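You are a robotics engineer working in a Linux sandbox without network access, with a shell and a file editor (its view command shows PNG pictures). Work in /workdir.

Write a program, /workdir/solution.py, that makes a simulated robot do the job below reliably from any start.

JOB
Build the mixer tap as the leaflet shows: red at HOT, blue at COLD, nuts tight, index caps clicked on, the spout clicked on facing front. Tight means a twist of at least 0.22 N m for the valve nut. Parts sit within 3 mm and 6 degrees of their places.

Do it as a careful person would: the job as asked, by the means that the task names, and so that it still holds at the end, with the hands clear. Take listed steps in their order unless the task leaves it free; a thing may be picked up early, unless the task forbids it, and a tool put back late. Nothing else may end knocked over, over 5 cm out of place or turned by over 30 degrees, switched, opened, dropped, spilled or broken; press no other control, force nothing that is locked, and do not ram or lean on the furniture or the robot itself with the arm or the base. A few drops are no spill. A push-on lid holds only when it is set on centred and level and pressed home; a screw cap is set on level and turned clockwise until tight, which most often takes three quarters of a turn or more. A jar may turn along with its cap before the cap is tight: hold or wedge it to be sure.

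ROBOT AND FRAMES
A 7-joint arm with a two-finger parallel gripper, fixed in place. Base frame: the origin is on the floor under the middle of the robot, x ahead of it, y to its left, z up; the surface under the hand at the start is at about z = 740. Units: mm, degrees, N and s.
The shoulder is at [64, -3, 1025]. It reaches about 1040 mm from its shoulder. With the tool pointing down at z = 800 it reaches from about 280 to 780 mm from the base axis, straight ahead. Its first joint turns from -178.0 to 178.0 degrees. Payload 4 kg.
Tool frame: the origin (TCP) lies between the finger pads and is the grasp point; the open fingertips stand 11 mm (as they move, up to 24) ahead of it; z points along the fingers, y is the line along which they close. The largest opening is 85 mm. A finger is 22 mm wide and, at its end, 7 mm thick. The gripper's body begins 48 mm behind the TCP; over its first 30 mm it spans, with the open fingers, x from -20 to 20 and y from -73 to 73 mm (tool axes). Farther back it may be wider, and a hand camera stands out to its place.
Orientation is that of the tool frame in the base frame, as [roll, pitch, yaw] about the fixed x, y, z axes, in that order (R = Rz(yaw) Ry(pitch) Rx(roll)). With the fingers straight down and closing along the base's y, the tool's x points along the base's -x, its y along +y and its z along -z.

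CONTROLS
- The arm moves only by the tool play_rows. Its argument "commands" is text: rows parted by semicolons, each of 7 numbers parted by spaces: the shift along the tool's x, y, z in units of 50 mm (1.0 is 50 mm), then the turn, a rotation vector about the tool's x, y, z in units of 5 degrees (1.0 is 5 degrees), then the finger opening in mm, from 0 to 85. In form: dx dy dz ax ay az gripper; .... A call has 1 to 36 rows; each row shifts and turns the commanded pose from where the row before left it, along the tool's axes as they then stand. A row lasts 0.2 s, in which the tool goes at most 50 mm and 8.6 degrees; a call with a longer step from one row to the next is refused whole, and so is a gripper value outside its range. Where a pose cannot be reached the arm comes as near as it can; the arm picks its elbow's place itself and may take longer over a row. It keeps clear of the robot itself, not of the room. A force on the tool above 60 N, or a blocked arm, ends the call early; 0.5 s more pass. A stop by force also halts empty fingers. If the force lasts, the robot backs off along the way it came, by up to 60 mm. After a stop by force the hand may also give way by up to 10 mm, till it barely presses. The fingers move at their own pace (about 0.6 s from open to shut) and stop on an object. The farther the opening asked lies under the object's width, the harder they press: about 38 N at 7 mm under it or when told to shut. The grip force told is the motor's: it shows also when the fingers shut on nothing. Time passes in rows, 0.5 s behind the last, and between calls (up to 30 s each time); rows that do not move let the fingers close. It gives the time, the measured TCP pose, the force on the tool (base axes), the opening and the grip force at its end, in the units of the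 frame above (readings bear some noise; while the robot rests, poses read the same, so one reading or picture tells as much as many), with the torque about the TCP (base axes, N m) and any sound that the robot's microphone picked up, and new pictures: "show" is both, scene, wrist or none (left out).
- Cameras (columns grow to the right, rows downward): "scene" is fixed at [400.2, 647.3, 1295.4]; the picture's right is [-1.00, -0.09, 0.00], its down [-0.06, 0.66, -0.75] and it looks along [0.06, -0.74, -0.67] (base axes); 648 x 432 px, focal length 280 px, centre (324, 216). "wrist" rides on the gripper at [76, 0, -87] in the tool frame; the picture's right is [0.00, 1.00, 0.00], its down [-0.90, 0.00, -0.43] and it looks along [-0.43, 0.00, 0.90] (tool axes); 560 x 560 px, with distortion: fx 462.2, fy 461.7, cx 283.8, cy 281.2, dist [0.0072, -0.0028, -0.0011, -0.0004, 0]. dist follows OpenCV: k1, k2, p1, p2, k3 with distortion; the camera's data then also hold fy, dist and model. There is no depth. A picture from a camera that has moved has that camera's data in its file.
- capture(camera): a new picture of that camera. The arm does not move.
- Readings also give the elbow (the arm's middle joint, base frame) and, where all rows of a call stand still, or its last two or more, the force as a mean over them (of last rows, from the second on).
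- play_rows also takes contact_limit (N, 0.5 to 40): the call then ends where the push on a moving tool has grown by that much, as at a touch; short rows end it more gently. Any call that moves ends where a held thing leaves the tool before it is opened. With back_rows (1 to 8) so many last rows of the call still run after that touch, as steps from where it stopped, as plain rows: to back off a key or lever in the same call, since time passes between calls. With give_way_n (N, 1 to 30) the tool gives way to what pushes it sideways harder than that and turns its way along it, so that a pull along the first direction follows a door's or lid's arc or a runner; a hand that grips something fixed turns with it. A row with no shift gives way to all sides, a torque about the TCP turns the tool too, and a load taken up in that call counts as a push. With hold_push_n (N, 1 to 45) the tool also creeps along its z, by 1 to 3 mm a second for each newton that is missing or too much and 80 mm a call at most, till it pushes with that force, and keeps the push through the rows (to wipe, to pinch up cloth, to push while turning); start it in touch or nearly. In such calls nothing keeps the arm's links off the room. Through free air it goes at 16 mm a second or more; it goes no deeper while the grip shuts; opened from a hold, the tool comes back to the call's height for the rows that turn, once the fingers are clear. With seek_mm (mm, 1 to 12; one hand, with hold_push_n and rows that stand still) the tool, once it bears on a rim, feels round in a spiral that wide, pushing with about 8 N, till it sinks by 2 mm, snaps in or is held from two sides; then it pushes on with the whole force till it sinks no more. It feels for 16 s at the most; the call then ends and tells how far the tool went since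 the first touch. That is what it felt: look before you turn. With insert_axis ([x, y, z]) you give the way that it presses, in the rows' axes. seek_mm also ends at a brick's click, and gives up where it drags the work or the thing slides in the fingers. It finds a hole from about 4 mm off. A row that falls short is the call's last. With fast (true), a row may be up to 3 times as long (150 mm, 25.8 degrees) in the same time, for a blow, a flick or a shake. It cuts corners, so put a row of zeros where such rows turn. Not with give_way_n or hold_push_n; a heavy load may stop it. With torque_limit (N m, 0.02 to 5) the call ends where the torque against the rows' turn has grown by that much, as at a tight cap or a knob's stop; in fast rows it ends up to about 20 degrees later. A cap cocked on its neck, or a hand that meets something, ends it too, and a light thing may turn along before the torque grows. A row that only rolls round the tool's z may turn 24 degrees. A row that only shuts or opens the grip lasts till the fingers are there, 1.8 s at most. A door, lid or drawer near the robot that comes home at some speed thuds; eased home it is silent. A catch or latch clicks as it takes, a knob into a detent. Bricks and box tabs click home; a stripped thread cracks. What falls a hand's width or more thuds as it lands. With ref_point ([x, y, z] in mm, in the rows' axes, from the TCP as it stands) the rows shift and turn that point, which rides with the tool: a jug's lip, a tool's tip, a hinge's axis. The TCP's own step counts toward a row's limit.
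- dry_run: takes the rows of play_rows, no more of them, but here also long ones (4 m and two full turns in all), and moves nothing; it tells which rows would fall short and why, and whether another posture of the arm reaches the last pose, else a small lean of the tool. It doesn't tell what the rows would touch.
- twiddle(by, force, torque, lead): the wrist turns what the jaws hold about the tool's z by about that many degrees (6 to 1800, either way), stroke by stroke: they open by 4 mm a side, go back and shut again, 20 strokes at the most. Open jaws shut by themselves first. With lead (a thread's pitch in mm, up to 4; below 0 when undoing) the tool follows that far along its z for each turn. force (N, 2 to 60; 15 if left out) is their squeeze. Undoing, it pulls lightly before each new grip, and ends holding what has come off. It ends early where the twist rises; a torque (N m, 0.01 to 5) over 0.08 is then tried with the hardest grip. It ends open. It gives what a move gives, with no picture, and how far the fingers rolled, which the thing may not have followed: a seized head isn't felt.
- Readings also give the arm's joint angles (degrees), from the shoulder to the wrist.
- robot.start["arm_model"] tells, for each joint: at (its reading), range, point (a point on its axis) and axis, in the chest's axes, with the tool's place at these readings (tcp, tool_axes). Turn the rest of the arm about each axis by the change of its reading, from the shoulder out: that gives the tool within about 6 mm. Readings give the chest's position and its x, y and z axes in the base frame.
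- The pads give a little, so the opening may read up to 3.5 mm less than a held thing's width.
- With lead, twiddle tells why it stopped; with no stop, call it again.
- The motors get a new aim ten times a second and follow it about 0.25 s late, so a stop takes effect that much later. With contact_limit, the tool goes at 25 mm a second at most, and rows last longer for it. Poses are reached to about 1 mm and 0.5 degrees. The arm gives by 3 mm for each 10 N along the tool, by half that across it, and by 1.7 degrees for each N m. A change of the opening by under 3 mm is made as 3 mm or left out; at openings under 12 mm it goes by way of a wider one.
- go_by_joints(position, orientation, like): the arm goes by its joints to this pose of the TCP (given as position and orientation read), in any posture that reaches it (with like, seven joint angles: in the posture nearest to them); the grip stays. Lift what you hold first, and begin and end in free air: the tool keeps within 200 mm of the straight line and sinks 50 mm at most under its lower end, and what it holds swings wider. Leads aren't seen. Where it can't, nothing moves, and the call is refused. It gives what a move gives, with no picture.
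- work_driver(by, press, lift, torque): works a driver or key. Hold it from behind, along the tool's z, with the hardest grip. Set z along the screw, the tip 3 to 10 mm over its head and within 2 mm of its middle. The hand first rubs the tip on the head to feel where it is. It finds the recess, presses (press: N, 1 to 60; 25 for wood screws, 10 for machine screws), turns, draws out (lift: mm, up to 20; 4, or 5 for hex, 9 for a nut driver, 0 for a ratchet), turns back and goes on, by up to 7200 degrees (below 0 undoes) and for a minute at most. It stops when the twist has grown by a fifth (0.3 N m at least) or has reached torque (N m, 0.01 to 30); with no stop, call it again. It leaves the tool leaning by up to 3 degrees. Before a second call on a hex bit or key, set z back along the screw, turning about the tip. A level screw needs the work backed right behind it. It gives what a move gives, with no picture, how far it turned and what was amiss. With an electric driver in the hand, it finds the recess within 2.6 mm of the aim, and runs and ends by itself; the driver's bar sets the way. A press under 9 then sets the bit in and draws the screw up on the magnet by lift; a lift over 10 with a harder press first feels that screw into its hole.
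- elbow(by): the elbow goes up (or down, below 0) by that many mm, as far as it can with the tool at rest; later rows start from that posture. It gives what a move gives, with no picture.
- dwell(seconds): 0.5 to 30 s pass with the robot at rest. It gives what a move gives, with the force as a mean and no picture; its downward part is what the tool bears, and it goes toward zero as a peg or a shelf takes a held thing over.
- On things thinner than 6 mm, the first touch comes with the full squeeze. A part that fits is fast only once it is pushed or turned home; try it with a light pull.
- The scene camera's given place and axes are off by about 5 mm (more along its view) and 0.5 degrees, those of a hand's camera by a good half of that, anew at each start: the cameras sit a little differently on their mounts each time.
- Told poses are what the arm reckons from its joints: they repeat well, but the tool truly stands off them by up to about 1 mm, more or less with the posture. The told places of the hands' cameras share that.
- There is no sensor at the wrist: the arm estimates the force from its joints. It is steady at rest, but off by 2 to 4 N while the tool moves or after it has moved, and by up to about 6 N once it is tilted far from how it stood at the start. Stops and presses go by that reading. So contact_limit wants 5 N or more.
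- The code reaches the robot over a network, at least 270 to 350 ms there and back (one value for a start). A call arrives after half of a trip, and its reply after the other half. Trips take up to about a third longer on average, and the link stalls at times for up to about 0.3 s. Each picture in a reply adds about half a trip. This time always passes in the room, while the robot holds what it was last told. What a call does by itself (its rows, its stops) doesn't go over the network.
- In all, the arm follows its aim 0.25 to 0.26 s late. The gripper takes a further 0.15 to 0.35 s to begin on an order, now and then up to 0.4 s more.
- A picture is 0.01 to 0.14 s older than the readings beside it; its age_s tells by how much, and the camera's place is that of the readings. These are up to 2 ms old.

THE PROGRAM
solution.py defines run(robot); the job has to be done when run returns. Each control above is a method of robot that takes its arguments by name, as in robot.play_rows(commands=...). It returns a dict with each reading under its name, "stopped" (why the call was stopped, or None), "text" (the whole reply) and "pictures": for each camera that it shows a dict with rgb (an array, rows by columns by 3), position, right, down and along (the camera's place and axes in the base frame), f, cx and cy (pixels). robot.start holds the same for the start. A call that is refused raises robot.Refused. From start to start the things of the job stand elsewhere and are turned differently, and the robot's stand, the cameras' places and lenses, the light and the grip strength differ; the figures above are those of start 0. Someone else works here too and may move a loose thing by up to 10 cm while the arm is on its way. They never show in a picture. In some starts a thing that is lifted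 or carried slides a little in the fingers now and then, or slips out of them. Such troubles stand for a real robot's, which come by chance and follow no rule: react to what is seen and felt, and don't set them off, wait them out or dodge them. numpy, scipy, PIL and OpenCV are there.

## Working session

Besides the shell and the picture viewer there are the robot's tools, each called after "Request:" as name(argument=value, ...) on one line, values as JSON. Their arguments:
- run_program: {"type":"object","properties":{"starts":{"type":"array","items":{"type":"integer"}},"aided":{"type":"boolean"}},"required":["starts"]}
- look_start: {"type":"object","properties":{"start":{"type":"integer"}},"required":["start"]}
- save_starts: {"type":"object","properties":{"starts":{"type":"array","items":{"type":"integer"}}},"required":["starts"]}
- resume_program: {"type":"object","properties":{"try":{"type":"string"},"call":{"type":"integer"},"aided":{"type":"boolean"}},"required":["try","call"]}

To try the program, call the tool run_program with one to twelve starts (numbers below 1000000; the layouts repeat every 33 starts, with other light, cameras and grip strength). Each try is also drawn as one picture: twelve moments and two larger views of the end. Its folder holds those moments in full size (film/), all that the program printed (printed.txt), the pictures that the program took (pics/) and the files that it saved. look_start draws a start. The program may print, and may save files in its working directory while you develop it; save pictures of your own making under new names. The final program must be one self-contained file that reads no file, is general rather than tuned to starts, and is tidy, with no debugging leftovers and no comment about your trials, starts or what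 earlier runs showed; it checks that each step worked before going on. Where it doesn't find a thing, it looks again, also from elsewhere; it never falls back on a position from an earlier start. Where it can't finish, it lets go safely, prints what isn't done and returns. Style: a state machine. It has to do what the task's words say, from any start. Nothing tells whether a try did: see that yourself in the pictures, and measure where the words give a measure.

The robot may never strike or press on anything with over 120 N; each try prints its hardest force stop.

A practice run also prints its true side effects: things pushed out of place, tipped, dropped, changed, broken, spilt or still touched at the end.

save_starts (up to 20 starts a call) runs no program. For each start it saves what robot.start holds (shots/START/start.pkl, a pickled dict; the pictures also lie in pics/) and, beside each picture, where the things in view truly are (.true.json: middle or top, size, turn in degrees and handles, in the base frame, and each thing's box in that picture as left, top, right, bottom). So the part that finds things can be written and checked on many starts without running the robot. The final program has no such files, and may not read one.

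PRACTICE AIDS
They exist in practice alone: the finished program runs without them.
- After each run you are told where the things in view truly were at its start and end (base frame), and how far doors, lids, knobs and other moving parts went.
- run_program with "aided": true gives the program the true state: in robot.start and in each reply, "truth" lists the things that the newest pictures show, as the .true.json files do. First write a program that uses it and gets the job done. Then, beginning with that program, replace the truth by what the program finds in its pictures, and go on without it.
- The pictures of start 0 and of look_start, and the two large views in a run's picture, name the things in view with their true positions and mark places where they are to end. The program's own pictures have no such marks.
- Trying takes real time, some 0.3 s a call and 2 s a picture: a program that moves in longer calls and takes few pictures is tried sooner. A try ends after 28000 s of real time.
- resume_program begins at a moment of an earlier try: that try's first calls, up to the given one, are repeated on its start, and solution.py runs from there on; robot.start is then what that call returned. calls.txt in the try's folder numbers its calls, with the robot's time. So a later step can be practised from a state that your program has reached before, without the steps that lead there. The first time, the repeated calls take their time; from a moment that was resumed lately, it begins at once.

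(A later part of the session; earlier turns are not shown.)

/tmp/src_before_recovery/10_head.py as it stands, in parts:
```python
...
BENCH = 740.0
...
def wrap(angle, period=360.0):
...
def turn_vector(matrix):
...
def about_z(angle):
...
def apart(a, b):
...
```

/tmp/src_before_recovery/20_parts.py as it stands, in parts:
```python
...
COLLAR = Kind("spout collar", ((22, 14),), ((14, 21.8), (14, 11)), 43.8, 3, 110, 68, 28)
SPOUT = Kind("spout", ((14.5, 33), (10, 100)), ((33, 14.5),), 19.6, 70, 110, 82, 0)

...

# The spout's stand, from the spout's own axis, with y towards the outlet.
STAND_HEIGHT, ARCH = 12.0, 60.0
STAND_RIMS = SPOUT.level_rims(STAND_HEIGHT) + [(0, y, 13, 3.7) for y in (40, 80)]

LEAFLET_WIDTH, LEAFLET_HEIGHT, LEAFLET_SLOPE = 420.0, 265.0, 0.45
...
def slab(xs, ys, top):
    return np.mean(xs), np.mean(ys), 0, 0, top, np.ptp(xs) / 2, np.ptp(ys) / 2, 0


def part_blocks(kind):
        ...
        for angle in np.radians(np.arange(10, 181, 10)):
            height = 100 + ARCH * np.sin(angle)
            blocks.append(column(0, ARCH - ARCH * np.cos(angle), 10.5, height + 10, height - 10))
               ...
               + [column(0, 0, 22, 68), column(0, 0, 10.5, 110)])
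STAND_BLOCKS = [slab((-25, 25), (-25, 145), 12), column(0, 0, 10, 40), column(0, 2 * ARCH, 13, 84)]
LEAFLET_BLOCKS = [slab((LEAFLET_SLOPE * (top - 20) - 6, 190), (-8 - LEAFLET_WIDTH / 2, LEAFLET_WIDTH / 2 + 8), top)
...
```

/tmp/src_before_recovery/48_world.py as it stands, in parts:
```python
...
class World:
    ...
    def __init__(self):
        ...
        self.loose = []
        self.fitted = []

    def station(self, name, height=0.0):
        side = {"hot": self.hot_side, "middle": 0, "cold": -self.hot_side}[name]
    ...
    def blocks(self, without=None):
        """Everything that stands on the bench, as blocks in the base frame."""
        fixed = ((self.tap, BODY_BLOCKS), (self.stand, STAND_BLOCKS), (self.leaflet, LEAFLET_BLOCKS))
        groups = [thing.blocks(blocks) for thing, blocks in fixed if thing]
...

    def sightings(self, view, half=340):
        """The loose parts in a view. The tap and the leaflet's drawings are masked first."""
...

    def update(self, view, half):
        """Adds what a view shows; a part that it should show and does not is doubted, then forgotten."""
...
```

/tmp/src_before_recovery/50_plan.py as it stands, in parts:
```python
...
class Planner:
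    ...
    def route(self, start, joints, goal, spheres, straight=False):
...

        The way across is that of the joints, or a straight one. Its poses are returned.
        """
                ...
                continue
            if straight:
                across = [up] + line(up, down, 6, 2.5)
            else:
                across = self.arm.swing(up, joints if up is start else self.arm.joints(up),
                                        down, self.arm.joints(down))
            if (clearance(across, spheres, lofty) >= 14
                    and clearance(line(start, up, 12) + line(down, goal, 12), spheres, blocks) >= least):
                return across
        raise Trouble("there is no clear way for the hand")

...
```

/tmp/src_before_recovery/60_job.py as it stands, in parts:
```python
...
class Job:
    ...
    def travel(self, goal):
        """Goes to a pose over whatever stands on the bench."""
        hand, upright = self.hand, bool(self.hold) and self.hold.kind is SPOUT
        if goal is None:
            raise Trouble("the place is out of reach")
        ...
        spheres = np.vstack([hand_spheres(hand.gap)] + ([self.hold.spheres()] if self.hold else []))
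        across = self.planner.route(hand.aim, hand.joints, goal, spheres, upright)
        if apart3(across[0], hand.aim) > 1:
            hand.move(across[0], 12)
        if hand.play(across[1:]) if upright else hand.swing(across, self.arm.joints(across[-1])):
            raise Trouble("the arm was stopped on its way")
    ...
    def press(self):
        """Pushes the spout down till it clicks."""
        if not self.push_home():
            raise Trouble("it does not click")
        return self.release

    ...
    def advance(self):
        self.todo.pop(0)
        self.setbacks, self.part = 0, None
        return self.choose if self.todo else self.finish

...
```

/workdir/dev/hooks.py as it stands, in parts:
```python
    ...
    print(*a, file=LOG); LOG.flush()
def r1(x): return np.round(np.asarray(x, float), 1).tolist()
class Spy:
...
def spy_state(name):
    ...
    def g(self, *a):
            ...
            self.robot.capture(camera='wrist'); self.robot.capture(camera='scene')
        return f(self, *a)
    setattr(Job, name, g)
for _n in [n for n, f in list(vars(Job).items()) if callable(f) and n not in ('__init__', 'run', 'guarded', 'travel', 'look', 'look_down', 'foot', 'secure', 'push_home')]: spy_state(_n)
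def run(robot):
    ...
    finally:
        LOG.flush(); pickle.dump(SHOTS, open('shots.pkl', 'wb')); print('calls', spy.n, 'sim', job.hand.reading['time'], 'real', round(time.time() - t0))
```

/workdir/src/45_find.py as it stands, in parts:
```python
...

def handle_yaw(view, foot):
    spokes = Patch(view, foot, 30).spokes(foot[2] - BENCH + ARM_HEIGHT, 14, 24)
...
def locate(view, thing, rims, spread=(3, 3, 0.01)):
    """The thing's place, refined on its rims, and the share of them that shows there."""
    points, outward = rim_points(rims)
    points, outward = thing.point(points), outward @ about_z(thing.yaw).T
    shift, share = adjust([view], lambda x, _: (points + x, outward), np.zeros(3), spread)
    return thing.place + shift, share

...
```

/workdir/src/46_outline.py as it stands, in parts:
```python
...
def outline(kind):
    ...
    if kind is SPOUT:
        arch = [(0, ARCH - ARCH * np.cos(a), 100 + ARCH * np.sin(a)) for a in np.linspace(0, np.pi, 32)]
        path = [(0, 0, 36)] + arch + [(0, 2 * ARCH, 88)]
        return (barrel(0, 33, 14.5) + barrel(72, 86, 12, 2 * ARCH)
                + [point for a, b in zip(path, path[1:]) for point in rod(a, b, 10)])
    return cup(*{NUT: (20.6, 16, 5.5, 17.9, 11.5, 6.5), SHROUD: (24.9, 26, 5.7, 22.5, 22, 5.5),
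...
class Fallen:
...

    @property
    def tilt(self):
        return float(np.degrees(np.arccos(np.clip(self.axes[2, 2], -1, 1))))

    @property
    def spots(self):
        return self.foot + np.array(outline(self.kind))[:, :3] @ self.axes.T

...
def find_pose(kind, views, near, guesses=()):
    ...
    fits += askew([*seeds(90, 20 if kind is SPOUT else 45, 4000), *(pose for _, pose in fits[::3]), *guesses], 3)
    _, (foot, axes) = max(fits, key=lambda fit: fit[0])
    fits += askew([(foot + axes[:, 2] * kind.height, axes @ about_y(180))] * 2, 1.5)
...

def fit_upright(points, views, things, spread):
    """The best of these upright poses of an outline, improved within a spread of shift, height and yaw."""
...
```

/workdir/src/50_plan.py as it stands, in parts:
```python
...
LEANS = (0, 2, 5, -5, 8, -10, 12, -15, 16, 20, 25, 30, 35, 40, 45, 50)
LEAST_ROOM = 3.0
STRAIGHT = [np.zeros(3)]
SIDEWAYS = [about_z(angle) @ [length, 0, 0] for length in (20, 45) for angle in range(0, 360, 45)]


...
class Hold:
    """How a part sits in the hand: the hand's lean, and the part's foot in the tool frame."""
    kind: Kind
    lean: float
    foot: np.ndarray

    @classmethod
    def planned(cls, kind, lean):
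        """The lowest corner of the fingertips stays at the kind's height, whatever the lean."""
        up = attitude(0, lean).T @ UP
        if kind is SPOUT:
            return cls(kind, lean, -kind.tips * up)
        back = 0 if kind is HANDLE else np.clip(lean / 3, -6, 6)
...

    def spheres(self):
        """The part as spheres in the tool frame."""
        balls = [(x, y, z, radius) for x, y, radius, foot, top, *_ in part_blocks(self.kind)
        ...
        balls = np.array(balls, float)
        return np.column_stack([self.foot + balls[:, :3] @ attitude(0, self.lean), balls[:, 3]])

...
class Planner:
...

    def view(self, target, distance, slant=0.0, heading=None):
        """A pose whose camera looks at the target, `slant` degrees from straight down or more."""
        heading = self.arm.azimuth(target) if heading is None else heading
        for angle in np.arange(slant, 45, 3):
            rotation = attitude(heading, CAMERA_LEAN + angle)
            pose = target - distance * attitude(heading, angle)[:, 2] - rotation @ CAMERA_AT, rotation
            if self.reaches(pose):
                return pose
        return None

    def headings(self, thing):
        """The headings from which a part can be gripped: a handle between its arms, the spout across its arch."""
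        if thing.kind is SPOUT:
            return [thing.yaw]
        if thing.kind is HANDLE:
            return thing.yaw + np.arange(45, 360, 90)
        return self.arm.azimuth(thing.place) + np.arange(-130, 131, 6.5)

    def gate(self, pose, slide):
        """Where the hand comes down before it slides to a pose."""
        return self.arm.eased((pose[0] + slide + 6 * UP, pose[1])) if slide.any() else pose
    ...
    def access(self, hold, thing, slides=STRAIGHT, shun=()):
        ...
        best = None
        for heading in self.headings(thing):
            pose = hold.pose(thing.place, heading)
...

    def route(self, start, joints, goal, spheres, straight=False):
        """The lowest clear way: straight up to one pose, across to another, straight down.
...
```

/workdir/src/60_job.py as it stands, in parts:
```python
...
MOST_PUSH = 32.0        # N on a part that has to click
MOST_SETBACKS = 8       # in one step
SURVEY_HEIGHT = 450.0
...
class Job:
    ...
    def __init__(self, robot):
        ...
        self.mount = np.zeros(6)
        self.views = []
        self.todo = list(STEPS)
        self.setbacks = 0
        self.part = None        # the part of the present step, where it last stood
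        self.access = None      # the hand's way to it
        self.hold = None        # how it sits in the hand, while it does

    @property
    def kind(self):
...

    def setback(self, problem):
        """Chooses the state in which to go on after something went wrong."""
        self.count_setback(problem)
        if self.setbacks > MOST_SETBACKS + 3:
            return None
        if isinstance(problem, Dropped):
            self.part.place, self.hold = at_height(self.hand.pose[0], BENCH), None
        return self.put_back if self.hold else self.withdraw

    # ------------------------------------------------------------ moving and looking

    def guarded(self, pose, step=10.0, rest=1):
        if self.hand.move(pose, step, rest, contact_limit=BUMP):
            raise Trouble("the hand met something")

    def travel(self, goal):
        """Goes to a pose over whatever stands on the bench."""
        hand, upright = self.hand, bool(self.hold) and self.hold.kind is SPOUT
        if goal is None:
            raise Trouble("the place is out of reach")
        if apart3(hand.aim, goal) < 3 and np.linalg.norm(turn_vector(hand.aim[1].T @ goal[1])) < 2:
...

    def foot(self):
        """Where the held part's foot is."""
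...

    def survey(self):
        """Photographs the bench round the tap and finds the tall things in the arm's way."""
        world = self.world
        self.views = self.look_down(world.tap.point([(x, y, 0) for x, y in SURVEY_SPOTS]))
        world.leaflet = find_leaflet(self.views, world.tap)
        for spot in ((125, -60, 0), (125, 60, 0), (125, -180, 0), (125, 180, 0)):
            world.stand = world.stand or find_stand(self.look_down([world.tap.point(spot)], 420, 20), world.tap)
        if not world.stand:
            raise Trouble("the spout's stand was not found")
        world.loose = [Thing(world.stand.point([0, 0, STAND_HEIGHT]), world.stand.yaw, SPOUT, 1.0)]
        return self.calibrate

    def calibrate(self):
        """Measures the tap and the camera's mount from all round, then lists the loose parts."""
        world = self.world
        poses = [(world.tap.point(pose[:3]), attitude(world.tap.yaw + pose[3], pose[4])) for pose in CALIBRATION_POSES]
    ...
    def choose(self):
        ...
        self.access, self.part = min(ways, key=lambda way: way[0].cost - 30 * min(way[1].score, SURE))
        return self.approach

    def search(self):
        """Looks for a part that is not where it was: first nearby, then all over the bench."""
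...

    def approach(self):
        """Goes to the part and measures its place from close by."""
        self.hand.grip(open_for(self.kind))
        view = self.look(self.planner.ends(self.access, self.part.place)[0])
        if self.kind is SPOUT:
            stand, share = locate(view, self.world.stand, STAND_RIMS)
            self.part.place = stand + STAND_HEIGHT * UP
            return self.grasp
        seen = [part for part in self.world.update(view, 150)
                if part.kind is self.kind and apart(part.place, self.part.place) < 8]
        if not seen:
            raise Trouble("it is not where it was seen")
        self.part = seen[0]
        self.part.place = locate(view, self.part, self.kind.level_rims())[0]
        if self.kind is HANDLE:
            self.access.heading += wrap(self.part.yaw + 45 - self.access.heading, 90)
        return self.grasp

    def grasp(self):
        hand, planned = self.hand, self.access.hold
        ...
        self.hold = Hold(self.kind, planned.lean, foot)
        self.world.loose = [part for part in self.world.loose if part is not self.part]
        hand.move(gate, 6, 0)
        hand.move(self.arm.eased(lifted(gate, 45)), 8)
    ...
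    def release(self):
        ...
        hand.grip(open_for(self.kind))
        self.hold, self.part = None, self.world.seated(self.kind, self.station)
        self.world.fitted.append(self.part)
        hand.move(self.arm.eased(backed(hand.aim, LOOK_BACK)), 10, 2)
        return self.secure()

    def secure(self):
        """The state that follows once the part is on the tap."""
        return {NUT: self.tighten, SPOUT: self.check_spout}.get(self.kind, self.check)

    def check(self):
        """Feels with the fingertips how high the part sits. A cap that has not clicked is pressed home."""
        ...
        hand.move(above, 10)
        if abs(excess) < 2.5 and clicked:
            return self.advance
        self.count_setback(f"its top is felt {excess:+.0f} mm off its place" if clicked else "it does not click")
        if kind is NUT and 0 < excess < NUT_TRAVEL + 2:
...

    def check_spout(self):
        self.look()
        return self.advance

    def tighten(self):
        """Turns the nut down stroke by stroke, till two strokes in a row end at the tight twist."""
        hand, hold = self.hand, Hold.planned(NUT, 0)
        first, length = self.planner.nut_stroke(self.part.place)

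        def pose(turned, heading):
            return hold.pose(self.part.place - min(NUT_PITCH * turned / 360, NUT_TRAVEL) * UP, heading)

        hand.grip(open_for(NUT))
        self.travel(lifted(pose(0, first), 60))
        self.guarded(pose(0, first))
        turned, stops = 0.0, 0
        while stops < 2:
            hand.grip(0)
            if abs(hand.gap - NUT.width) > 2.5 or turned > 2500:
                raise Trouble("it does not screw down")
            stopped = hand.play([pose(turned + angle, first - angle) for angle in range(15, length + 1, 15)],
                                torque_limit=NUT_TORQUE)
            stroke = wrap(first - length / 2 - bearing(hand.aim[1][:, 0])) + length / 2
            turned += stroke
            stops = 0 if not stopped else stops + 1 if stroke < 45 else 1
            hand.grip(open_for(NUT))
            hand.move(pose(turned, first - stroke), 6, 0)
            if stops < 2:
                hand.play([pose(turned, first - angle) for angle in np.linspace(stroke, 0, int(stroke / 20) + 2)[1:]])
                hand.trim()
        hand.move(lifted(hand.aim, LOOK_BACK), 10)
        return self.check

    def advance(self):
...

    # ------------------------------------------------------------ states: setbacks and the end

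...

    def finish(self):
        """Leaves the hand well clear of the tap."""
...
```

```bash
cd /workdir && python - <<'E'
def edit(p,*pairs):
    s=open(p).read()
    for a,b in pairs:
        if isinstance(a,tuple):
            i=s.index(a[0]); j=s.index(a[1],i) if a[1] else len(s); s=s[:i]+b+s[j:]
        else:
            assert s.count(a)==1,(a,s.count(a)); s=s.replace(a,b)
    open(p,'w').write(s)
edit('src/20_parts.py',
 ("STAND_HEIGHT, ARCH = 12.0, 60.0\nSTAND_RIMS = SPOUT.level_rims(STAND_HEIGHT) + [(0, y, 13, 3.7) for y in (40, 80)]\n","STAND_HEIGHT, ARCH = 12.0, 60.4\n"),
 ('''            height = 100 + ARCH * np.sin(angle)''','''            height = 99 + ARCH * np.sin(angle)'''),
 ('((14.5, 33), (10, 100)), ((33, 14.5),), 19.6','((14.5, 34), (10, 99)), (), 19.6'),
 ('''    @property
    def clicks(self):''','''    @property
    def girth(self):
        """The gap of the fingers on it when it has fallen."""
        return self.width if self.name == "spout" else 2 * self.shape[0][0] - 0.5

    @property
    def clicks(self):'''),
 ('''STAND_BLOCKS = [slab((-25, 25), (-25, 145), 12), column(0, 0, 10, 40), column(0, 2 * ARCH, 13, 84)]''',
  '''STAND_BLOCKS = [slab((-25, 25), (-25, 145), 12), column(0, 0, 10, 40), column(0, 2 * ARCH, 13, 86)]'''),
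)
edit('src/46_outline.py',
 ("100 + ARCH * np.sin(a))","99 + ARCH * np.sin(a))"),
 ("(barrel(0, 33, 14.5) + barrel(72, 86, 12, 2 * ARCH)","(barrel(0, 34, 14.5) + barrel(74, 86, 11.3, 2 * ARCH)"),
 ("rod(a, b, 10)])","rod(a, b, 9.8)])"),
 ('''    @property
    def tilt(self):''','''    @classmethod
    def like(cls, thing):
        return cls(thing.kind, thing.place, about_z(thing.yaw))

    @property
    def tilt(self):'''),
)
edit('src/48_world.py',
 ('''        self.fitted = []
''','''        self.fitted = []
        self.upright = []       # places of loose parts that are known to stand the right way up
'''),
 ('''    def sightings(self''','''    def trusts(self, part):
        return any(apart(part.place, place) < 6 for place in self.upright)

    def clear_spot(self, kind, spots):
        """Forgets the loose parts that were taken to stand where a part with these outline spots is."""
        def free(place):
            return np.hypot(*(spots - place)[:, :2].T).min() > 12.5

        self.loose = [part for part in self.loose if free(part.place) and not part.kind is kind is SPOUT]
        self.upright = [place for place in self.upright if free(place)]

    def sightings(self'''),
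)
edit('src/50_plan.py',
 ('''LEAST_ROOM = 3.0
''','''LEAST_ROOM = 3.0
LOW_LEANS = (-41, 63)   # the hand's range of lean with the fingertips on the bench
SITES = [(x, y, 0) for x in range(-190, 211, 40) for y in range(-380, 381, 40)]
'''),
 ('''    """How a part sits in the hand: the hand's lean, and the part's foot in the tool frame."""
    kind: Kind
    lean: float
    foot: np.ndarray
''','''    """How a part sits in the hand: its foot in the tool frame, and how the hand leans and heads while it is upright."""
    kind: Kind
    lean: float
    foot: np.ndarray
    spin: float = 0.0
'''),
 ('''    def spheres(self):
        """The part as spheres in the tool frame."""''','''    def tilts(self):
        """The tilts at which the hand can set the part on the bench, the least first.

        One that cannot stand on its edge is let go a little past that, to tip onto its foot.
        """
        edge = 78 if self.kind is HANDLE else 90
        return [tilt for tilt in (0, edge, -edge, 180) if LOW_LEANS[0] <= wrap(self.lean - tilt) <= LOW_LEANS[1]]

    def spheres(self):
        """The part as spheres in the tool frame."""'''),
 ("        return np.column_stack([self.foot + balls[:, :3] @ attitude(0, self.lean), balls[:, 3]])","        return np.column_stack([self.foot + balls[:, :3] @ attitude(self.spin, self.lean), balls[:, 3]])"),
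 (('    def view(self','    def gate(self'),'''    def view(self, target, distance, slant=0.0, heading=None):
        """A free pose whose camera looks at the target, as nearly `slant` degrees from straight down as it can."""
        heading = self.arm.azimuth(target) if heading is None else heading
        spheres, blocks = hand_spheres(85), self.world.blocks()
        for angle in sorted(range(-6, 45, 3), key=lambda angle: abs(angle - slant - 0.5)):
            rotation = attitude(heading, CAMERA_LEAN + angle)
            pose = target - distance * attitude(heading, angle)[:, 2] - rotation @ CAMERA_AT, rotation
            if self.reaches(pose) and clearance([pose], spheres, blocks) > 20:
                return pose
        return None

    def headings(self, hold, thing):
        """The headings from which a part can be gripped: a handle between its arms, the spout across its arch."""
        if thing.kind is SPOUT:
            return [thing.yaw + hold.spin]
        if thing.kind is HANDLE:
            return thing.yaw + np.arange(45, 360, 90)
        return self.arm.azimuth(thing.place) + np.arange(-130, 131, 6.5)

'''),
 ("for heading in self.headings(thing):","for heading in self.headings(hold, thing):"),
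 ('''    def route(self''','''    def grips(self, part):
        """The grips on a fallen part in which the hand points well down: its lean and spin, and its rotation."""
        level = bearing(part.axes[2]) if part.tilt % 180 > 5 else 0
        spins = {SPOUT: (0, 180), HANDLE: (0, 90, 180, 270)}.get(part.kind, level + np.arange(0, 360, 15))
        for spin, lean in itertools.product(spins, range(-180, 180, 3)):
            rotation = part.axes @ attitude(spin, lean)
            if (rotation[2, 2] < -np.cos(np.radians(LOW_LEANS[1])) and abs(rotation[2, 1]) < 0.45
                    and (part.kind is not SPOUT or 35 <= abs(lean) <= 145)):
                yield lean, spin * (part.kind is SPOUT), rotation

    def strokes(self, hold):
        """How often a part in this hold has yet to be picked up before it is the right way up."""
        if hold.kind is SPOUT:
            return 0 if abs(hold.lean) < 70 and self.placing(hold, "middle") else 1 if hold.tilts() else 9
        return min((round(abs(tilt) / 90) for tilt in hold.tilts()), default=9)

    def pick(self, part):
        """The grip on a fallen part that does most to right it: the strokes left, the hold and the pose; or None."""
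        kind, best = part.kind, None
        blocks = np.vstack([self.world.blocks(), column(0, 0, 1500, BENCH)])
        shut, opened = hand_spheres(kind.girth), hand_spheres(kind.girth + 14)
        for lean, spin, rotation in self.grips(part):
            for depth in (6, 3, 1, -1):
                pose = part.waist + (depth - fingertip(kind.girth)) * rotation[:, 2], rotation
                back = self.reaches(pose) and self.arm.eased(backed(pose, LOOK_BACK))
                if not back:
                    break
                if clearance([pose], shut, blocks) < 1.8:
                    continue
                room = clearance(line(back, pose, 15) + [lifted(pose, 20)], opened, blocks[:-1])
                hold = Hold(kind, lean, rotation.T @ (part.foot - pose[0]), spin)
                cost = crowding(room) - 4 * depth + 40 * abs(rotation[2, 1]) + 20 * rotation[2, 2]
                if room >= 1.5 and (not best or cost < best[0]):
                    strokes = self.strokes(hold)
                    cost += 1000 * strokes + min((0.2 * abs(wrap(lean - tilt) - 10) for tilt in hold.tilts()[:1]), default=0)
                    if strokes < 9 and (not best or cost < best[0]):
                        best = cost, strokes, hold, pose
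                break
        return best and best[1:]

    def site(self, hold, near, station):
        """A free place to set a held part down, from which it can be taken further: its rest and the hand's pose."""
        kind, blocks = hold.kind, self.world.blocks()
        spheres = np.vstack([hand_spheres(kind.girth + 14), hold.spheres()])
        spots = sorted(self.world.tap.point(SITES), key=lambda spot: apart(spot, near))
        tilts = [tilt for tilt in hold.tilts() if kind is not SPOUT or abs(tilt) == 90]
        for tilt, spot, aside in itertools.product(tilts, spots, (0, 45, -45, 90, -90)):
            heading = self.arm.azimuth(spot) + aside
            rest = Fallen(kind, np.zeros(3), about_z(heading) @ about_y(tilt) @ about_z(-hold.spin))
            rest.foot = spot - at_height(rest.waist, rest.spots[:, 2].min() - 10 * (kind is SPOUT))
            rotation = attitude(heading, hold.lean - tilt)
            pose = rest.foot - rotation @ hold.foot, rotation
            poses = [pose, lifted(pose, 50), backed(pose, 50)]
            if not self.reaches(*poses) or clearance(poses, spheres, blocks) < 25:
                continue
            if tilt == 0 and self.grasp(Thing(spot, heading, kind), station):
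                return rest, pose
            again = tilt and self.pick(rest)
            if again and (again[0] < round(abs(tilt) / 90) or kind is HANDLE and tilt != 180):
                return rest, pose
        raise Trouble("there is no free place to set it down")

    def route(self'''),
)
edit('src/60_job.py',
 ("MOST_SETBACKS = 8 ","MOST_SETBACKS = 12"),
 ("        self.views = []\n        self.todo","        self.outlooks = []      # the poses from which the bench is surveyed\n        self.views = []         # what they showed at first\n        self.suspects = []      # where a lost part may be, and how it seems to lie\n        self.todo"),
 ("        self.hold = None        # how it sits in the hand, while it does\n","        self.hold = None        # how it sits in the hand, while it does\n        self.tight = False      # whether it is a nut that has been tightened\n"),
 (('    def setback(self','    # ------------------------------------------------------------ moving'),'''    def setback(self, problem):
        """Chooses the state in which to go on after something went wrong."""
        self.count_setback(problem)
        if isinstance(problem, Dropped):
            over_its_place = apart(self.foot(), self.world.station(self.station)) < 12
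            self.hold = None
            if over_its_place:
                self.count_in()
        if self.setbacks > MOST_SETBACKS + 3:
            return self.let_go
        return self.set_down if self.hold else self.withdraw

    def count_in(self):
        self.part = self.world.seated(self.kind, self.station)
        self.world.fitted.append(self.part)

'''),
 ("bool(self.hold) and self.hold.kind is SPOUT\n","bool(self.hold) and self.hold.kind is SPOUT\n        upright = upright and abs(np.linalg.norm(turn_vector(hand.aim[1].T @ goal[1]))) < 100 if goal else False\n"),
 ('''    def foot(self):''','''    def look_closely(self, part):
        """Views of a part from up to four sides; along its axis where it lies on its side."""
        first = bearing(part.axes[:, 2]) if 30 < part.tilt < 150 else self.arm.azimuth(part.foot) + 40
        headings = sorted(first + np.arange(0, 360, 90), key=lambda h: wrap(h - self.arm.azimuth(part.foot)))
        self.hand.grip(85)
        poses = [self.planner.view(part.spots.mean(0), 400 if part.kind is SPOUT else 260, 27, h) for h in headings]
        if sum(pose is not None for pose in poses) < 3:
            poses += [self.planner.view(part.spots.mean(0), 340, slant) for slant in (0, 30)]
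        return [self.look(pose) for pose in poses if pose]

    def foot(self):'''),
 (('    def survey(self):','    def calibrate(self):'),'''    def survey(self):
        """Photographs the bench round the tap and finds the tall things in the arm's way."""
        world = self.world
        self.outlooks = [pose for x, y in SURVEY_SPOTS
                         if (pose := self.planner.view(world.tap.point([x, y, 0]), SURVEY_HEIGHT))]
        self.views = [self.look(pose) for pose in self.outlooks]
        world.leaflet = find_leaflet(self.views, world.tap)
        for spot in ((125, -60, 0), (125, 60, 0), (125, -180, 0), (125, 180, 0)):
            world.stand = world.stand or find_stand(self.look_down([world.tap.point(spot)], 420, 20), world.tap)
        if not world.stand:
            raise Trouble("the spout's stand was not found")
        world.loose = [world.stand]
        return self.calibrate

'''),
 ('''        self.views = []
        return self.choose
''','''        world.upright = [part.place for part in world.loose]
        return self.choose
'''),
 ('''        return self.approach

''','''        if self.world.trusts(self.part):
            return self.approach
        self.suspects = [Fallen.like(self.part)]
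        return self.examine

'''),
 (('    def search(self):','    def grasp(self):'),'''    def approach(self):
        """Goes to the part and measures its place from close by."""
        self.hand.grip(open_for(self.kind))
        view, part = self.look(self.planner.ends(self.access, self.part.place)[0]), self.part
        if self.kind is SPOUT:
            seen = fit_upright(stand_outline(), [view], [part], (1.5, 0, 0.3))
        else:
            seen = find_again(view, part)
        if not seen:
            raise Trouble("it is not where it was seen")
        part.place, part.yaw = seen.place, seen.yaw
        self.world.notice(view, 150)
        if self.kind is HANDLE:
            self.access.heading += wrap(part.yaw + 45 - self.access.heading, 90)
        return self.grasp

'''),
 ('''        self.world.loose = [part for part in self.world.loose if part is not self.part]
''','''        self.world.clear_spot(self.kind, self.part.place)
'''),
 ('''        self.hold, self.part = None, self.world.seated(self.kind, self.station)
        self.world.fitted.append(self.part)
''','''        self.hold, self.tight = None, False
        self.count_in()
'''),
 (('        return self.secure()\n\n    def secure','    def check(self):'),'''        return {NUT: self.tighten, SPOUT: self.check_spout}.get(self.kind, self.check)

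'''),
 ('''        if abs(excess) < 2.5 and clicked:
            return self.advance
''','''        if abs(excess) < 2.5 and clicked:
            return self.tighten if kind is NUT and not self.tight else self.advance
'''),
 (('    def check_spout(self):','    def tighten(self):'),'''    def check_spout(self):
        """Looks whether the spout is on and faces the front; swivels it there if it does not."""
        hand, part = self.hand, self.part
        hand.grip(85)
        poses = [self.planner.view(part.point([0, ARCH, 80]), 330, 30, self.world.tap.yaw + side) for side in (-50, 50)]
        views = [self.look(pose) for pose in poses if pose] or self.look_down([part.place], 400, 20)
        seen = fit_upright(outline(SPOUT), views, [Thing(part.place, yaw) for yaw in range(0, 360, 3)], (0.7, 1.5, 2))
        if seen.score < 0.04:
            self.world.fitted.remove(part)
            raise Trouble("it is not on the tap")
        target = self.world.seated(SPOUT, self.station).yaw
        if abs(wrap(seen.yaw - target)) < 3.5 and hand.snapped:
            return self.advance
        self.count_setback(f"it faces {wrap(seen.yaw - target):+.0f} degrees off the front, or has not clicked")
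        part.yaw = seen.yaw
        self.access = self.planner.grasp(part, self.station)
        if not self.access or self.setbacks > MOST_SETBACKS:
            raise Trouble("it cannot be set right")
        above, _, pose = self.planner.ends(self.access, part.place)
        hand.grip(open_for(SPOUT))
        self.travel(above)
        self.guarded(pose)
        hand.grip(0)
        hand.play([self.access.hold.pose(part.place, part.yaw + share * wrap(target - part.yaw))
                   for share in np.linspace(0, 1, 32)])
        self.push_home()
        hand.snapped = True
        self.world.fitted.remove(part)
        return self.release

'''),
 ('''        hand.move(lifted(hand.aim, LOOK_BACK), 10)
        return self.check
''','''        self.tight = True
        hand.move(lifted(hand.aim, LOOK_BACK), 10)
        return self.check
'''),
 (('    # ------------------------------------------------------------ states: setbacks','    def finish(self)'),'''    # ------------------------------------------------------------ states: a part that has moved or fallen

    def search(self):
        """Photographs the bench again and lists what has changed there and may be the part."""
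        world = self.world
        self.hand.grip(85)
        views = [self.look(pose) for pose in self.outlooks]
        spots = world.tap.point([(x, y, 0) for x, y in SURVEY_SPOTS]) + about_z(100 * self.setbacks) @ [45, 0, 0]
        world.take_stock(views + (self.look_down(spots) if self.setbacks % 3 == 2 else []))
        grid = world.tap.point(np.stack(np.meshgrid(np.arange(-400, 421, 3), np.arange(-600, 601, 3), [10]), -1)[:, :, 0])
        poses = []
        for place in find_changes(views, self.views, grid)[:6]:
            seeing = [view for view in views if view.sample(view.clear, view.project(place))]
            poses += [find_pose(self.kind, sorted(seeing, key=lambda view: apart(view.position, place))[:3], place)
                      ] if seeing else []
        self.suspects = sorted((pose for pose in poses if pose.score > 0.02), key=lambda pose: -pose.score)[:3]
        self.suspects += [Fallen.like(part) for part in world.loose + [world.stand] if part.kind is self.kind]
        return self.examine

    def examine(self):
        """Looks closely at where the part may be, to learn whether it is there and how it lies."""
        world, kind = self.world, self.kind
        if not self.suspects:
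            raise Trouble("it is nowhere to be seen")
        guess = self.suspects.pop(0)
        views = self.look_closely(guess)
        part = views and find_pose(kind, views, guess.waist, [(guess.foot, guess.axes)])
        if not part or part.score < 0.05:
            world.loose = [other for other in world.loose if other.kind is not kind or apart(other.place, guess.foot) > 6]
            return self.examine
        if kind is RING and part.tilt > 90:
            part = part.flipped()
        world.clear_spot(kind, part.spots)
        standing = Thing(at_height(part.foot, BENCH), bearing(part.axes[:, 0]), kind, 1.0)
        if part.tilt < 6 and part.foot[2] < BENCH + 5 and self.planner.grasp(standing, self.station):
            world.loose.append(standing)
            world.upright.append(standing.place)
            return self.choose
        self.count_setback(f"it lies at a tilt of {part.tilt:.0f} degrees")
        self.part = part
        return self.pick_up

    def pick_up(self):
        """Grips a fallen part at a lean from which it can be turned towards upright."""
        hand, kind = self.hand, self.kind
        grip = self.planner.pick(self.part)
        if not grip:
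            raise Trouble("the fingers cannot get at it")
        strokes, hold, pose = grip
        hand.grip(kind.girth + 14)
        self.travel(self.arm.eased(backed(pose, LOOK_BACK)))
        self.guarded(backed(pose, 0.5 * LOOK_BACK))
        if hand.move(pose, 5, 1, contact_limit=TOUCH):
            if apart3(hand.pose, pose) > 5:
                raise Trouble("the hand met something")
            hand.unload()
        hand.grip(0)
        if abs(hand.gap - kind.girth) > 3:
            raise Trouble(f"the fingers closed to {hand.gap:.0f} mm, not on it")
        position, rotation = hand.pose
        self.hold = Hold(kind, hold.lean, rotation.T @ (self.part.foot - position) * [1, 0, 1], hold.spin)
        hand.move(self.arm.eased(lifted(hand.aim, 45)) or lifted(hand.aim, 45), 6)
        return self.carry if kind is SPOUT and not strokes else self.set_down

    def set_down(self):
        """Sets the held part on a free place, as nearly upright as the hand can; the spout on its stand if it can."""
        hand, hold, stand = self.hand, self.hold, self.world.stand
        if hold.kind is SPOUT and abs(hold.lean) < 70 and self.planner.access(hold, stand):
            rest, pose = Fallen.like(stand), hold.pose(stand.place, stand.yaw + hold.spin)
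        else:
            rest, pose = self.planner.site(hold, self.foot(), self.station)
        self.travel(lifted(pose, 45))
        hand.move(lifted(pose, -8), 2, 0, contact_limit=TOUCH)
        hand.unload()
        self.suspects = [rest]
        return self.withdraw

    # ------------------------------------------------------------ states: setbacks and the end

    def withdraw(self):
        """Opens the hand and backs it off, to try the step anew or to give up."""
        hand, set_down = self.hand, self.hold
        hand.grip(hand.gap + 14 * bool(hand.opening == 0))
        self.hold = None
        if hand.pose[0][2] < BENCH + 200:
            hand.move(self.arm.eased(backed(hand.aim, 50)) or backed(hand.aim, 50), 10)
        if self.setbacks > MOST_SETBACKS or not self.todo:
            return self.finish
        if not self.world.upright and not self.world.fitted:
            return self.survey if self.world.tap else self.seek_tap
        if any(part is self.part for part in self.world.fitted):
            return self.check_spout if self.kind is SPOUT else self.check
        return self.examine if set_down else self.search

    def let_go(self):
        """The last resort: lowers whatever the hand holds till it touches, opens and rises."""
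        hand = self.hand
        try:
            if self.hold:
                hand.move((at_height(hand.aim[0], BENCH), hand.aim[1]), 4, 0, contact_limit=TOUCH)
            hand.grip(hand.gap + 14)
            hand.move(backed(hand.aim, LOOK_BACK), 10, contact_limit=BUMP)
        except (Dropped, self.robot.Refused) as problem:
            print(problem)
        return None

'''),
)
edit('src/45_find.py',('''def handle_yaw(''','''def find_again(view, part):
    """The part near where it was, measured on its rims, or None. Here a faint sight of it is enough."""
    patch = Patch(view, part.place, 50)
    for score, _, place in patch.peaks(part_scores(patch, part.kind), 0.55 * SURE)[:1]:
        if apart(place, part.place) < 8:
            place = locate(view, Thing(place), part.kind.level_rims())
            return Thing(place, handle_yaw(view, place) if part.kind is HANDLE else 0.0)
    return None


def handle_yaw('''),
 ('''    """The thing's place, refined on its rims, and the share of them that shows there."""''','''    """The thing's place, refined on its rims."""'''),
 ('''    shift, share = adjust([view], lambda x, _: (points + x, outward), np.zeros(3), spread)
    return thing.place + shift, share''','''    return thing.place + adjust([view], lambda x, _: (points + x, outward), np.zeros(3), spread)[0]'''))
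edit('src/48_world.py',(('    def update(self',None),'''    def notice(self, view, half):
        """Adds the parts in a view that stand where none was known."""
        self.loose += [part for part in self.sightings(view, half)
                       if all(apart(part.place, other.place) > 25 for other in self.loose)]
'''),
 ("            return np.hypot(*(spots - place)[:, :2].T).min() > 12.5","            return np.hypot(*(np.atleast_2d(spots) - place)[:, :2].T).min() > 12.5"),
 ("        fixed = ((self.tap, BODY_BLOCKS), (self.stand, STAND_BLOCKS)","        fixed = ((self.tap, BODY_BLOCKS), (self.stand, STAND_BLOCKS)"))
edit('src/46_outline.py',('''    @property
    def spots(self):''','''    def flipped(self):
        return Fallen(self.kind, self.foot + self.kind.height * self.axes[:, 2], self.axes @ about_y(180), self.score)

    @property
    def spots(self):'''),
 (('    _, (foot, axes) = max(fits','def fit_upright'),'''    other_way = Fallen(kind, *max(fits, key=lambda fit: fit[0])[1]).flipped()
    fits += askew([(other_way.foot, other_way.axes)] * 2, 1.5)
    score, pose = max(fits, key=lambda fit: fit[0])
    return Fallen(kind, *pose, score)


'''))
# the stand is now given by the spout's foot on it
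edit('src/20_parts.py',("STAND_BLOCKS = [slab((-25, 25), (-25, 145), 12), column(0, 0, 10, 40), column(0, 2 * ARCH, 13, 86)]",
 "STAND_BLOCKS = [slab((-25, 25), (-25, 145), 0), column(0, 0, 10, 28), column(0, 2 * ARCH, 13, 74)]"),
 ("    return np.mean(xs), np.mean(ys), 0, 0, top,","    return np.mean(xs), np.mean(ys), 0, -STAND_HEIGHT, top,"),
 ("# The spout's stand, from the spout's own axis, with y towards the outlet.","# The spout's stand, from the foot of the spout on it, with y towards the outlet."))
E
grep -n "world.stand\|self.stand" src/*.py | cut -c1-170
```

```text
src/48_world.py:9:        self.tap = self.stand = self.leaflet = None
src/48_world.py:25:        fixed = ((self.tap, BODY_BLOCKS), (self.stand, STAND_BLOCKS), (self.leaflet, LEAFLET_BLOCKS))
src/48_world.py:43:        taken = ((self.tap, (-60, -155), (60, 155)), (self.stand, (-30, -30), (30, 150)),
src/60_job.py:149:            world.stand = world.stand or find_stand(self.look_down([world.tap.point(spot)], 420, 20), world.tap)
src/60_job.py:150:        if not world.stand:
src/60_job.py:152:        world.loose = [world.stand]
src/60_job.py:370:        self.suspects += [Fallen.like(part) for part in world.loose + [world.stand] if part.kind is self.kind]
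src/60_job.py:420:        hand, hold, stand = self.hand, self.hold, self.world.stand
```

```bash
cd /workdir && cat > dev/ed.py <<'E'
def edit(p,*pairs):
    p='/workdir/'+p; s=open(p).read()
    for a,b in pairs:
        if isinstance(a,tuple):
            i=s.index(a[0]); j=s.index(a[1],i) if a[1] else len(s); s=s[:i]+b+s[j:]
        else:
            assert s.count(a)==1,(a,s.count(a)); s=s.replace(a,b)
    open(p,'w').write(s)
E
python - <<'E'
exec(open('/workdir/dev/ed.py').read())
edit('src/20_parts.py',("0, -STAND_HEIGHT, top,","0, -20, top,"))
edit('src/45_find.py',('''    patch = Patch(view, part.place, 50)
    for score, _, place in patch.peaks(part_scores(patch, part.kind), 0.55 * SURE)[:1]:
        if apart(place, part.place) < 8:''','''    patch = Patch(view, part.place, 55)
    for _, _, place in patch.peaks(part_scores(patch, part.kind), 0.55 * SURE):
        if apart(place, part.place) < 20:'''))
edit('src/50_plan.py',
 ("range(-190, 211, 40) for y in range(-380, 381, 40)","range(-170, 191, 40) for y in range(-340, 341, 40)"),
 ('''        The way across is that of the joints, or a straight one. Its poses are returned.''','''        The way across is that of the joints or, if asked for and the joints can follow, a straight one.
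        Returns its poses and whether it is straight.'''),
 (('            if straight:\n','            if (clearance(across'),'''            across = [up] + line(up, down, 6, 2.5)
            direct = straight and self.reaches(*across) and np.abs(
                np.diff([self.arm.joints(pose) for pose in across], axis=0)).max() < 12
            if not direct:
                across = self.arm.swing(up, joints if up is start else self.arm.joints(up),
                                        down, self.arm.joints(down))
'''),
 ("                return across\n","                return across, direct\n"),
)
edit('src/60_job.py',
 (('        hand, upright = self.hand','        if goal is None:'),'        hand = self.hand\n'),
 ('''        across = self.planner.route(hand.aim, hand.joints, goal, spheres, upright)
''','''        across, straight = self.planner.route(hand.aim, hand.joints, goal, spheres,
                                              bool(self.hold) and self.hold.kind is SPOUT)
'''),
 ("if upright else hand.swing","if straight else hand.swing"),
 ("        if isinstance(problem, Dropped):\n","        if isinstance(problem, Dropped) and self.hold:\n"),
 ('''        self.push_home()
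        hand.snapped = True
''','''        if not self.push_home():
            raise Trouble("it does not click")
'''),
 ("        self.setbacks, self.part = 0, None\n","        self.setbacks, self.part, self.hand.snapped = 0, None, False\n"),
)
edit('dev/hooks.py',
 ("'foot', 'secure', 'push_home')","'foot', 'look_closely', 'count_in', 'push_home')"),
 ("        return f(self, *a)\n","""        if name == 'pick_up': dlog('   fallen', r1(self.part.waist), 'axis', np.round(self.part.axes[:, 2], 2).tolist(), 'S %.2f' % self.part.score)
        if name == 'examine': dlog('   suspects', [(r1(p.waist), round(p.tilt), round(float(p.score), 2)) for p in self.suspects])
        if name == 'set_down': dlog('   hold lean', self.hold.lean, r1(self.hold.foot), self.hold.tilts())
        if name == 'carry' and 'inject' in globals(): inject(self)
        return f(self, *a)
"""),
 ("def r1(x)","_print = print\ndef print(*a, **k):\n    if k: _print(*a, **k)\n    elif str(a[0]).startswith(('Not done', 'The tap', 'CRASH', 'calls')): DEV.setdefault('said', []).append(' '.join(map(str, a)))\ndef r1(x)"),
 ("'real', round(time.time() - t0))","'real', round(time.time() - t0)); _print(DEV['said'][0], len(DEV['said']) - 1, DEV['said'][-1])"),
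)
E
cat > dev/inject.py <<'E'

# ---- experiment: let parts go on their way, to practise the recovery
INJECT = dict(done=set(), rng=None)
def inject(job):
    step = 13 - len(job.todo); hand = job.hand
    if INJECT['rng'] is None: INJECT['rng'] = np.random.default_rng(int(abs(job.robot.start['pictures']['wrist']['f'] * 1e4)))
    rng = INJECT['rng']
    if step in INJECT['done']: return
    INJECT['done'].add(step)
    if rng.random() > CHANCE.get(job.kind.name.split()[-1], 0.4): return
    t = rng.uniform(0.0, 0.8); goal = (1 - t) * job.foot() + t * job.world.station(job.station)
    goal[2] = BENCH + rng.uniform(55, 110)
    spheres = np.vstack([hand_spheres(70), job.hold.spheres()])
    pose = job.hold.pose(goal, job.access.heading)
    lean = turn([*rng.normal(0, 25 if job.kind is not SPOUT else 3, 2), 0])
    for up in range(0, 200, 10):
        p = job.arm.eased((pose[0] + up * UP, lean @ pose[1]))
        if p and clearance([p], spheres, job.world.blocks()) > 12: break
    else: return
    job.travel(p); hand.grip(job.kind.width + 14); hand.play([hand.aim] * 6)
    dlog('INJECT', job.kind.name, r1(job.foot()))
    raise Dropped('it was let go')
CHANCE = dict(valve=0.8, nut=0.4, shroud=0.35, handle=0.6, cap=0.6, ring=0.3, collar=0.5, spout=1)
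E
cat > dev/build.sh <<'E'
#!/bin/bash
cd /workdir
case "$1" in final) cat src/[1-6]*.py > solution.py;; inject) cat src/[1-6]*.py dev/hooks.py dev/inject.py > solution.py;; *) cat src/[1-6]*.py dev/hooks.py > solution.py;; esac
python -m py_compile solution.py; wc -l solution.py
E
cat > dev/t_rec.py <<'E'
exec(open('/workdir/dev/t_hard.py').read().split('if __name__')[0]) if 0 else None
E
cat dev/t_hard.py; cat dev/data.py
```

```text
import sys,time,glob; sys.path.insert(0,'dev')
exec(''.join(open(f).read() for f in sorted(glob.glob('src/[1-5]*.py'))))
from data import *
def world(s):
    d=load(s); st=pickle.load(open(f'shots/{s-33}/start.pkl','rb')); arm=Kinematics(st)
    w=World(); w.tap=Thing(d['B'],d['yaw']); w.stand=Thing(w.tap.point([125,-125,0]),d['yaw'])
    L=[t for t in d['T'] if t['name']=='leaflet'][0]; w.leaflet=Thing(Thing(at_height(L['centre'],BENCH),L['yaw']+90).point([-96,0,0]),L['yaw']+90)
    K={k.name:k for k in SMALL_KINDS}
    w.loose=strongest([Thing(at_height(t['centre'],BENCH),t['yaw'],K[t['name']],1) for t in d['T'] if t['name'] in K])+[Thing(w.stand.point([0,0,12]),d['yaw'],SPOUT)]
    return d,arm,w
if __name__=='__main__':
  for s in (44,57,41):
    d,arm,w=world(s)
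    print(s,'tap',w.tap.place.round(),w.tap.yaw,'stand',w.stand.place.round(),'leaflet',w.leaflet.place.round(),round(w.leaflet.yaw))
    for p in w.loose: print('   ',p.kind.name,p.place.round(),round(p.yaw))
import pickle,glob,re,numpy as np
def load(s):
    f=sorted(glob.glob(f'/workdir/runs/01[567]_start{s}/data.pkl'))[-1]
    return pickle.load(open(f,'rb'))
STARTS=range(33,66)
```

```bash
cd /workdir && sed -i 's/w.stand=Thing(w.tap.point(\[125,-125,0\]),d\[.yaw.\])/w.stand=Thing(w.tap.point([125,-125,12]),d["yaw"],SPOUT)/; s/+\[Thing(w.stand.point(\[0,0,12\]),d\[.yaw.\],SPOUT)\]/+[w.stand]/' dev/t_hard.py && cat > dev/t_rec.py <<'E'
import sys; sys.path.insert(0,'/workdir/dev')
exec(open('/workdir/dev/t_hard.py').read().split('if __name__')[0])
rng=np.random.default_rng(int(sys.argv[1]))
for n in range(int(sys.argv[2])):
    s=rng.integers(33,66); d,arm,w=world(s); P=Planner(arm,w)
    kind,tilt=[(RED_VALVE,90),(RED_VALVE,98),(NUT,180),(NUT,90),(SHROUD,180),(SHROUD,90),(HANDLE,180),(RED_CAP,180),(RED_CAP,90),(COLLAR,180),(RING,90),(SPOUT,92)][n%12]
    own=[p for p in w.loose if p.kind is kind][0]; w.loose.remove(own)
    if kind is SPOUT: w.loose=[]; w.fitted=[w.seated(k,st) for k,st in STEPS[:12]]
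    while 1:
        f=Fallen(kind,np.zeros(3),about_z(rng.uniform(0,360))@about_y(tilt)@about_z(180*rng.integers(2)))
        t=rng.random(); spot=at_height(t*own.place+(1-t)*w.tap.place+rng.normal(0,50,3),BENCH)
        f.foot=spot-at_height(f.waist,f.spots[:,2].min()-9.8*(kind is SPOUT))
        if clearance([(np.zeros(3),np.eye(3))],np.column_stack([f.spots,np.zeros(len(f.spots))]),w.blocks())>1: break
    out='%d %-8s %3d at %s:'%(s,kind.name[-8:],tilt,np.round(w.tap.local(spot)[:2])); t0=time.time()
    for k in range(4):
        g=P.pick(f)
        if not g: out+=' NO PICK'; break
        strokes,hold,pose=g; depth=(pose[0]+fingertip(kind.girth)*pose[1][:,2]-f.waist)@pose[1][:,2]
        out+=' [%d L%d hand %.0f d%.0f'%(strokes,hold.lean,np.degrees(np.arcsin(pose[1][2,0])),depth)
        if kind is SPOUT and not strokes: out+='] fit'; break
        try: f,pose=P.site(hold,f.foot,'hot')
        except Trouble: out+=' NO SITE'; break
        out+=' -> tilt %.0f hand %.0f]'%(f.tilt,np.degrees(np.arcsin(pose[1][2,0])))
        if f.tilt<1 or kind is HANDLE and f.tilt<80: break
    print(out,'%.0fs'%(time.time()-t0))
E
(python dev/t_rec.py 1 24 > /tmp/a.txt & python dev/t_rec.py 2 24 > /tmp/b.txt; wait); cat /tmp/a.txt /tmp/b.txt | sort -k2,4
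```

```text
47 alve nut  90 at [ 99. 241.]: [0 L54 hand -35 d6 -> tilt 0 hand 54] 0s
52 alve nut  90 at [105. 163.]: [0 L63 hand -27 d6 -> tilt 0 hand 63] 0s
52 alve nut  90 at [148. 203.]: [0 L54 hand -35 d6 -> tilt 0 hand 54] 0s
59 alve nut  90 at [-115.  185.]: [0 L63 hand -26 d6 -> tilt 0 hand 63] 0s
42 alve nut 180 at [-19. 215.]: [1 L147 hand -33 d1 -> tilt 90 hand 57] [0 L63 hand -27 d6 -> tilt 0 hand 63] 2s
46 alve nut 180 at [-89. 103.]: [1 L150 hand -30 d1 -> tilt 90 hand 60] [0 L63 hand -26 d-1 -> tilt 0 hand 63] 2s
47 alve nut 180 at [ 82. 136.]: [1 L153 hand -27 d1 -> tilt 90 hand 63] [0 L63 hand -26 d6 -> tilt 0 hand 63] 2s
52 alve nut 180 at [128. 191.]: [1 L153 hand -27 d1 -> tilt 90 hand 63] [0 L48 hand -42 d6 -> tilt 0 hand 48] 2s
48 e shroud  90 at [132. 139.]: [1 L-81 hand 9 d6 -> tilt 90 hand 9] [0 L63 hand -26 d6 -> tilt 0 hand 63] 1s
48 e shroud  90 at [167. 292.]: [1 L-81 hand 9 d6 -> tilt 90 hand 9] [0 L-39 hand 51 d6 -> tilt 0 hand -39] 1s
61 e shroud  90 at [-77.  31.]: [0 L60 hand -30 d6 -> tilt 0 hand 60] 0s
64 e shroud  90 at [-174.   70.]: [0 L63 hand -27 d6 -> tilt 0 hand 63] 0s
34 e shroud 180 at [ 59. 299.]: [1 L144 hand -36 d6 -> tilt 90 hand 54] [0 L63 hand -27 d6 -> tilt 0 hand 63] 1s
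36 e shroud 180 at [124.  61.]: [1 L147 hand -33 d6 -> tilt 90 hand 57] [0 L63 hand -26 d6 -> tilt 0 hand 63] 2s
44 e shroud 180 at [ 71. 264.]: [1 L153 hand -27 d6 -> tilt 90 hand 63] [0 L63 hand -27 d6 -> tilt 0 hand 63] 1s
50 e shroud 180 at [-128.   24.]: [1 L144 hand -36 d6 -> tilt 90 hand 54] [0 L54 hand -36 d6 -> tilt 0 hand 54] 1s
35 ed valve  90 at [-20. 178.]: [0 L63 hand -26 d-1 -> tilt 0 hand 63] 1s
48 ed valve  90 at [ 59. 286.]: [0 L54 hand -36 d3 -> tilt 0 hand 54] 0s
51 ed valve  90 at [89. 63.]: [1 L-99 hand -9 d3 -> tilt 90 hand -9] [0 L63 hand -27 d3 -> tilt 0 hand 63] 1s
60 ed valve  90 at [-100.  348.]: [0 L54 hand -36 d3 -> tilt 0 hand 54] 0s
45 ed valve  98 at [-18. 318.]: [0 L63 hand -34 d1 -> tilt 0 hand 63] 0s
49 ed valve  98 at [-72. 160.]: [1 L150 hand 52 d3 -> tilt 90 hand 60] [0 L63 hand -26 d1 -> tilt 0 hand 63] 1s
65 ed valve  98 at [126.  62.]: [1 L105 hand 7 d6 -> tilt 90 hand 15] [0 L54 hand -36 d3 -> tilt 0 hand 54] 1s
65 ed valve  98 at [145.  90.]: [0 L63 hand -34 d1 -> tilt 0 hand 63] 1s
33 ing ring  90 at [-105.  130.]: [0 L63 hand -27 d6 -> tilt 0 hand 63] 0s
37 ing ring  90 at [129. 128.]: [0 L54 hand -36 d6 -> tilt 0 hand 54] 0s
42 ing ring  90 at [90. 33.]: [1 L-105 hand -14 d6 -> tilt 90 hand -15] [0 L63 hand -27 d6 -> tilt 0 hand 63] 1s
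61 ing ring  90 at [131. 123.]: [1 L-81 hand 9 d6 -> tilt 90 hand 9] [0 L54 hand -36 d6 -> tilt 0 hand 54] 1s
44 ndex cap  90 at [-47. 198.]: [0 L63 hand -27 d3 -> tilt 0 hand 63] 0s
45 ndex cap  90 at [73. 11.]: NO PICK 0s
60 ndex cap  90 at [-17. 224.]: [0 L60 hand -30 d3 -> tilt 0 hand 60] 0s
62 ndex cap  90 at [-15. 177.]: [0 L63 hand -26 d-1 -> tilt 0 hand 63] 0s
35 ndex cap 180 at [-67. 215.]: [1 L150 hand -30 d-1 -> tilt 90 hand 60] [0 L63 hand -27 d3 -> tilt 0 hand 63] 2s
52 ndex cap 180 at [-121.  101.]: [1 L150 hand -30 d-1 -> tilt 90 hand 60] [0 L60 hand -30 d3 -> tilt 0 hand 60] 1s
58 ndex cap 180 at [-103.  136.]: [1 L150 hand -30 d-1 -> tilt 90 hand 60] [0 L60 hand -30 d3 -> tilt 0 hand 60] 2s
64 ndex cap 180 at [-91. 141.]: [1 L150 hand -30 d-1 -> tilt 90 hand 60] [0 L63 hand -27 d3 -> tilt 0 hand 63] 2s
41 s handle 180 at [ 96. 182.]: [2 L-171 hand 9 d6 -> tilt 180 hand 9] [1 L141 hand -39 d3 -> tilt 78 hand 63] 1s
44 s handle 180 at [-184.   -8.]: [1 L141 hand -39 d3 -> tilt 78 hand 63] 0s
45 s handle 180 at [-178.  347.]: [1 L141 hand -39 d3 -> tilt 78 hand 63] 0s
63 s handle 180 at [ 25. 183.]: [1 L138 hand -42 d1 -> tilt 78 hand 60] 0s
47 spout     92 at [ 121. -206.]: [1 L99 hand 7 d6 -> tilt 90 hand 9] [0 L-66 hand 24 d6] fit 0s
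53 spout     92 at [ 105. -141.]: NO PICK 0s
55 spout     92 at [  69. -155.]: [1 L108 hand 16 d6 -> tilt 90 hand 18] [0 L69 hand -21 d6] fit 0s
60 spout     92 at [ 110. -226.]: [0 L-66 hand 26 d6] fit 0s
47 t collar 180 at [  96. -252.]: [1 L153 hand -27 d1 -> tilt 90 hand 63] [0 L57 hand -33 d6 -> tilt 0 hand 57] 3s
51 t collar 180 at [-193. -284.]: [1 L153 hand -27 d1 -> tilt 90 hand 63] [0 L54 hand -36 d6 -> tilt 0 hand 54] 1s
57 t collar 180 at [  51. -234.]: [1 L153 hand -27 d1 -> tilt 90 hand 63] [0 L63 hand -27 d6 -> tilt 0 hand 63] 1s
65 t collar 180 at [-85. -97.]: [2 L-171 hand 9 d-1 -> tilt 180 hand 9] [1 L153 hand -27 d1 -> tilt 90 hand 63] [0 L63 hand -27 d6 -> tilt 0 hand 63] 3s
```

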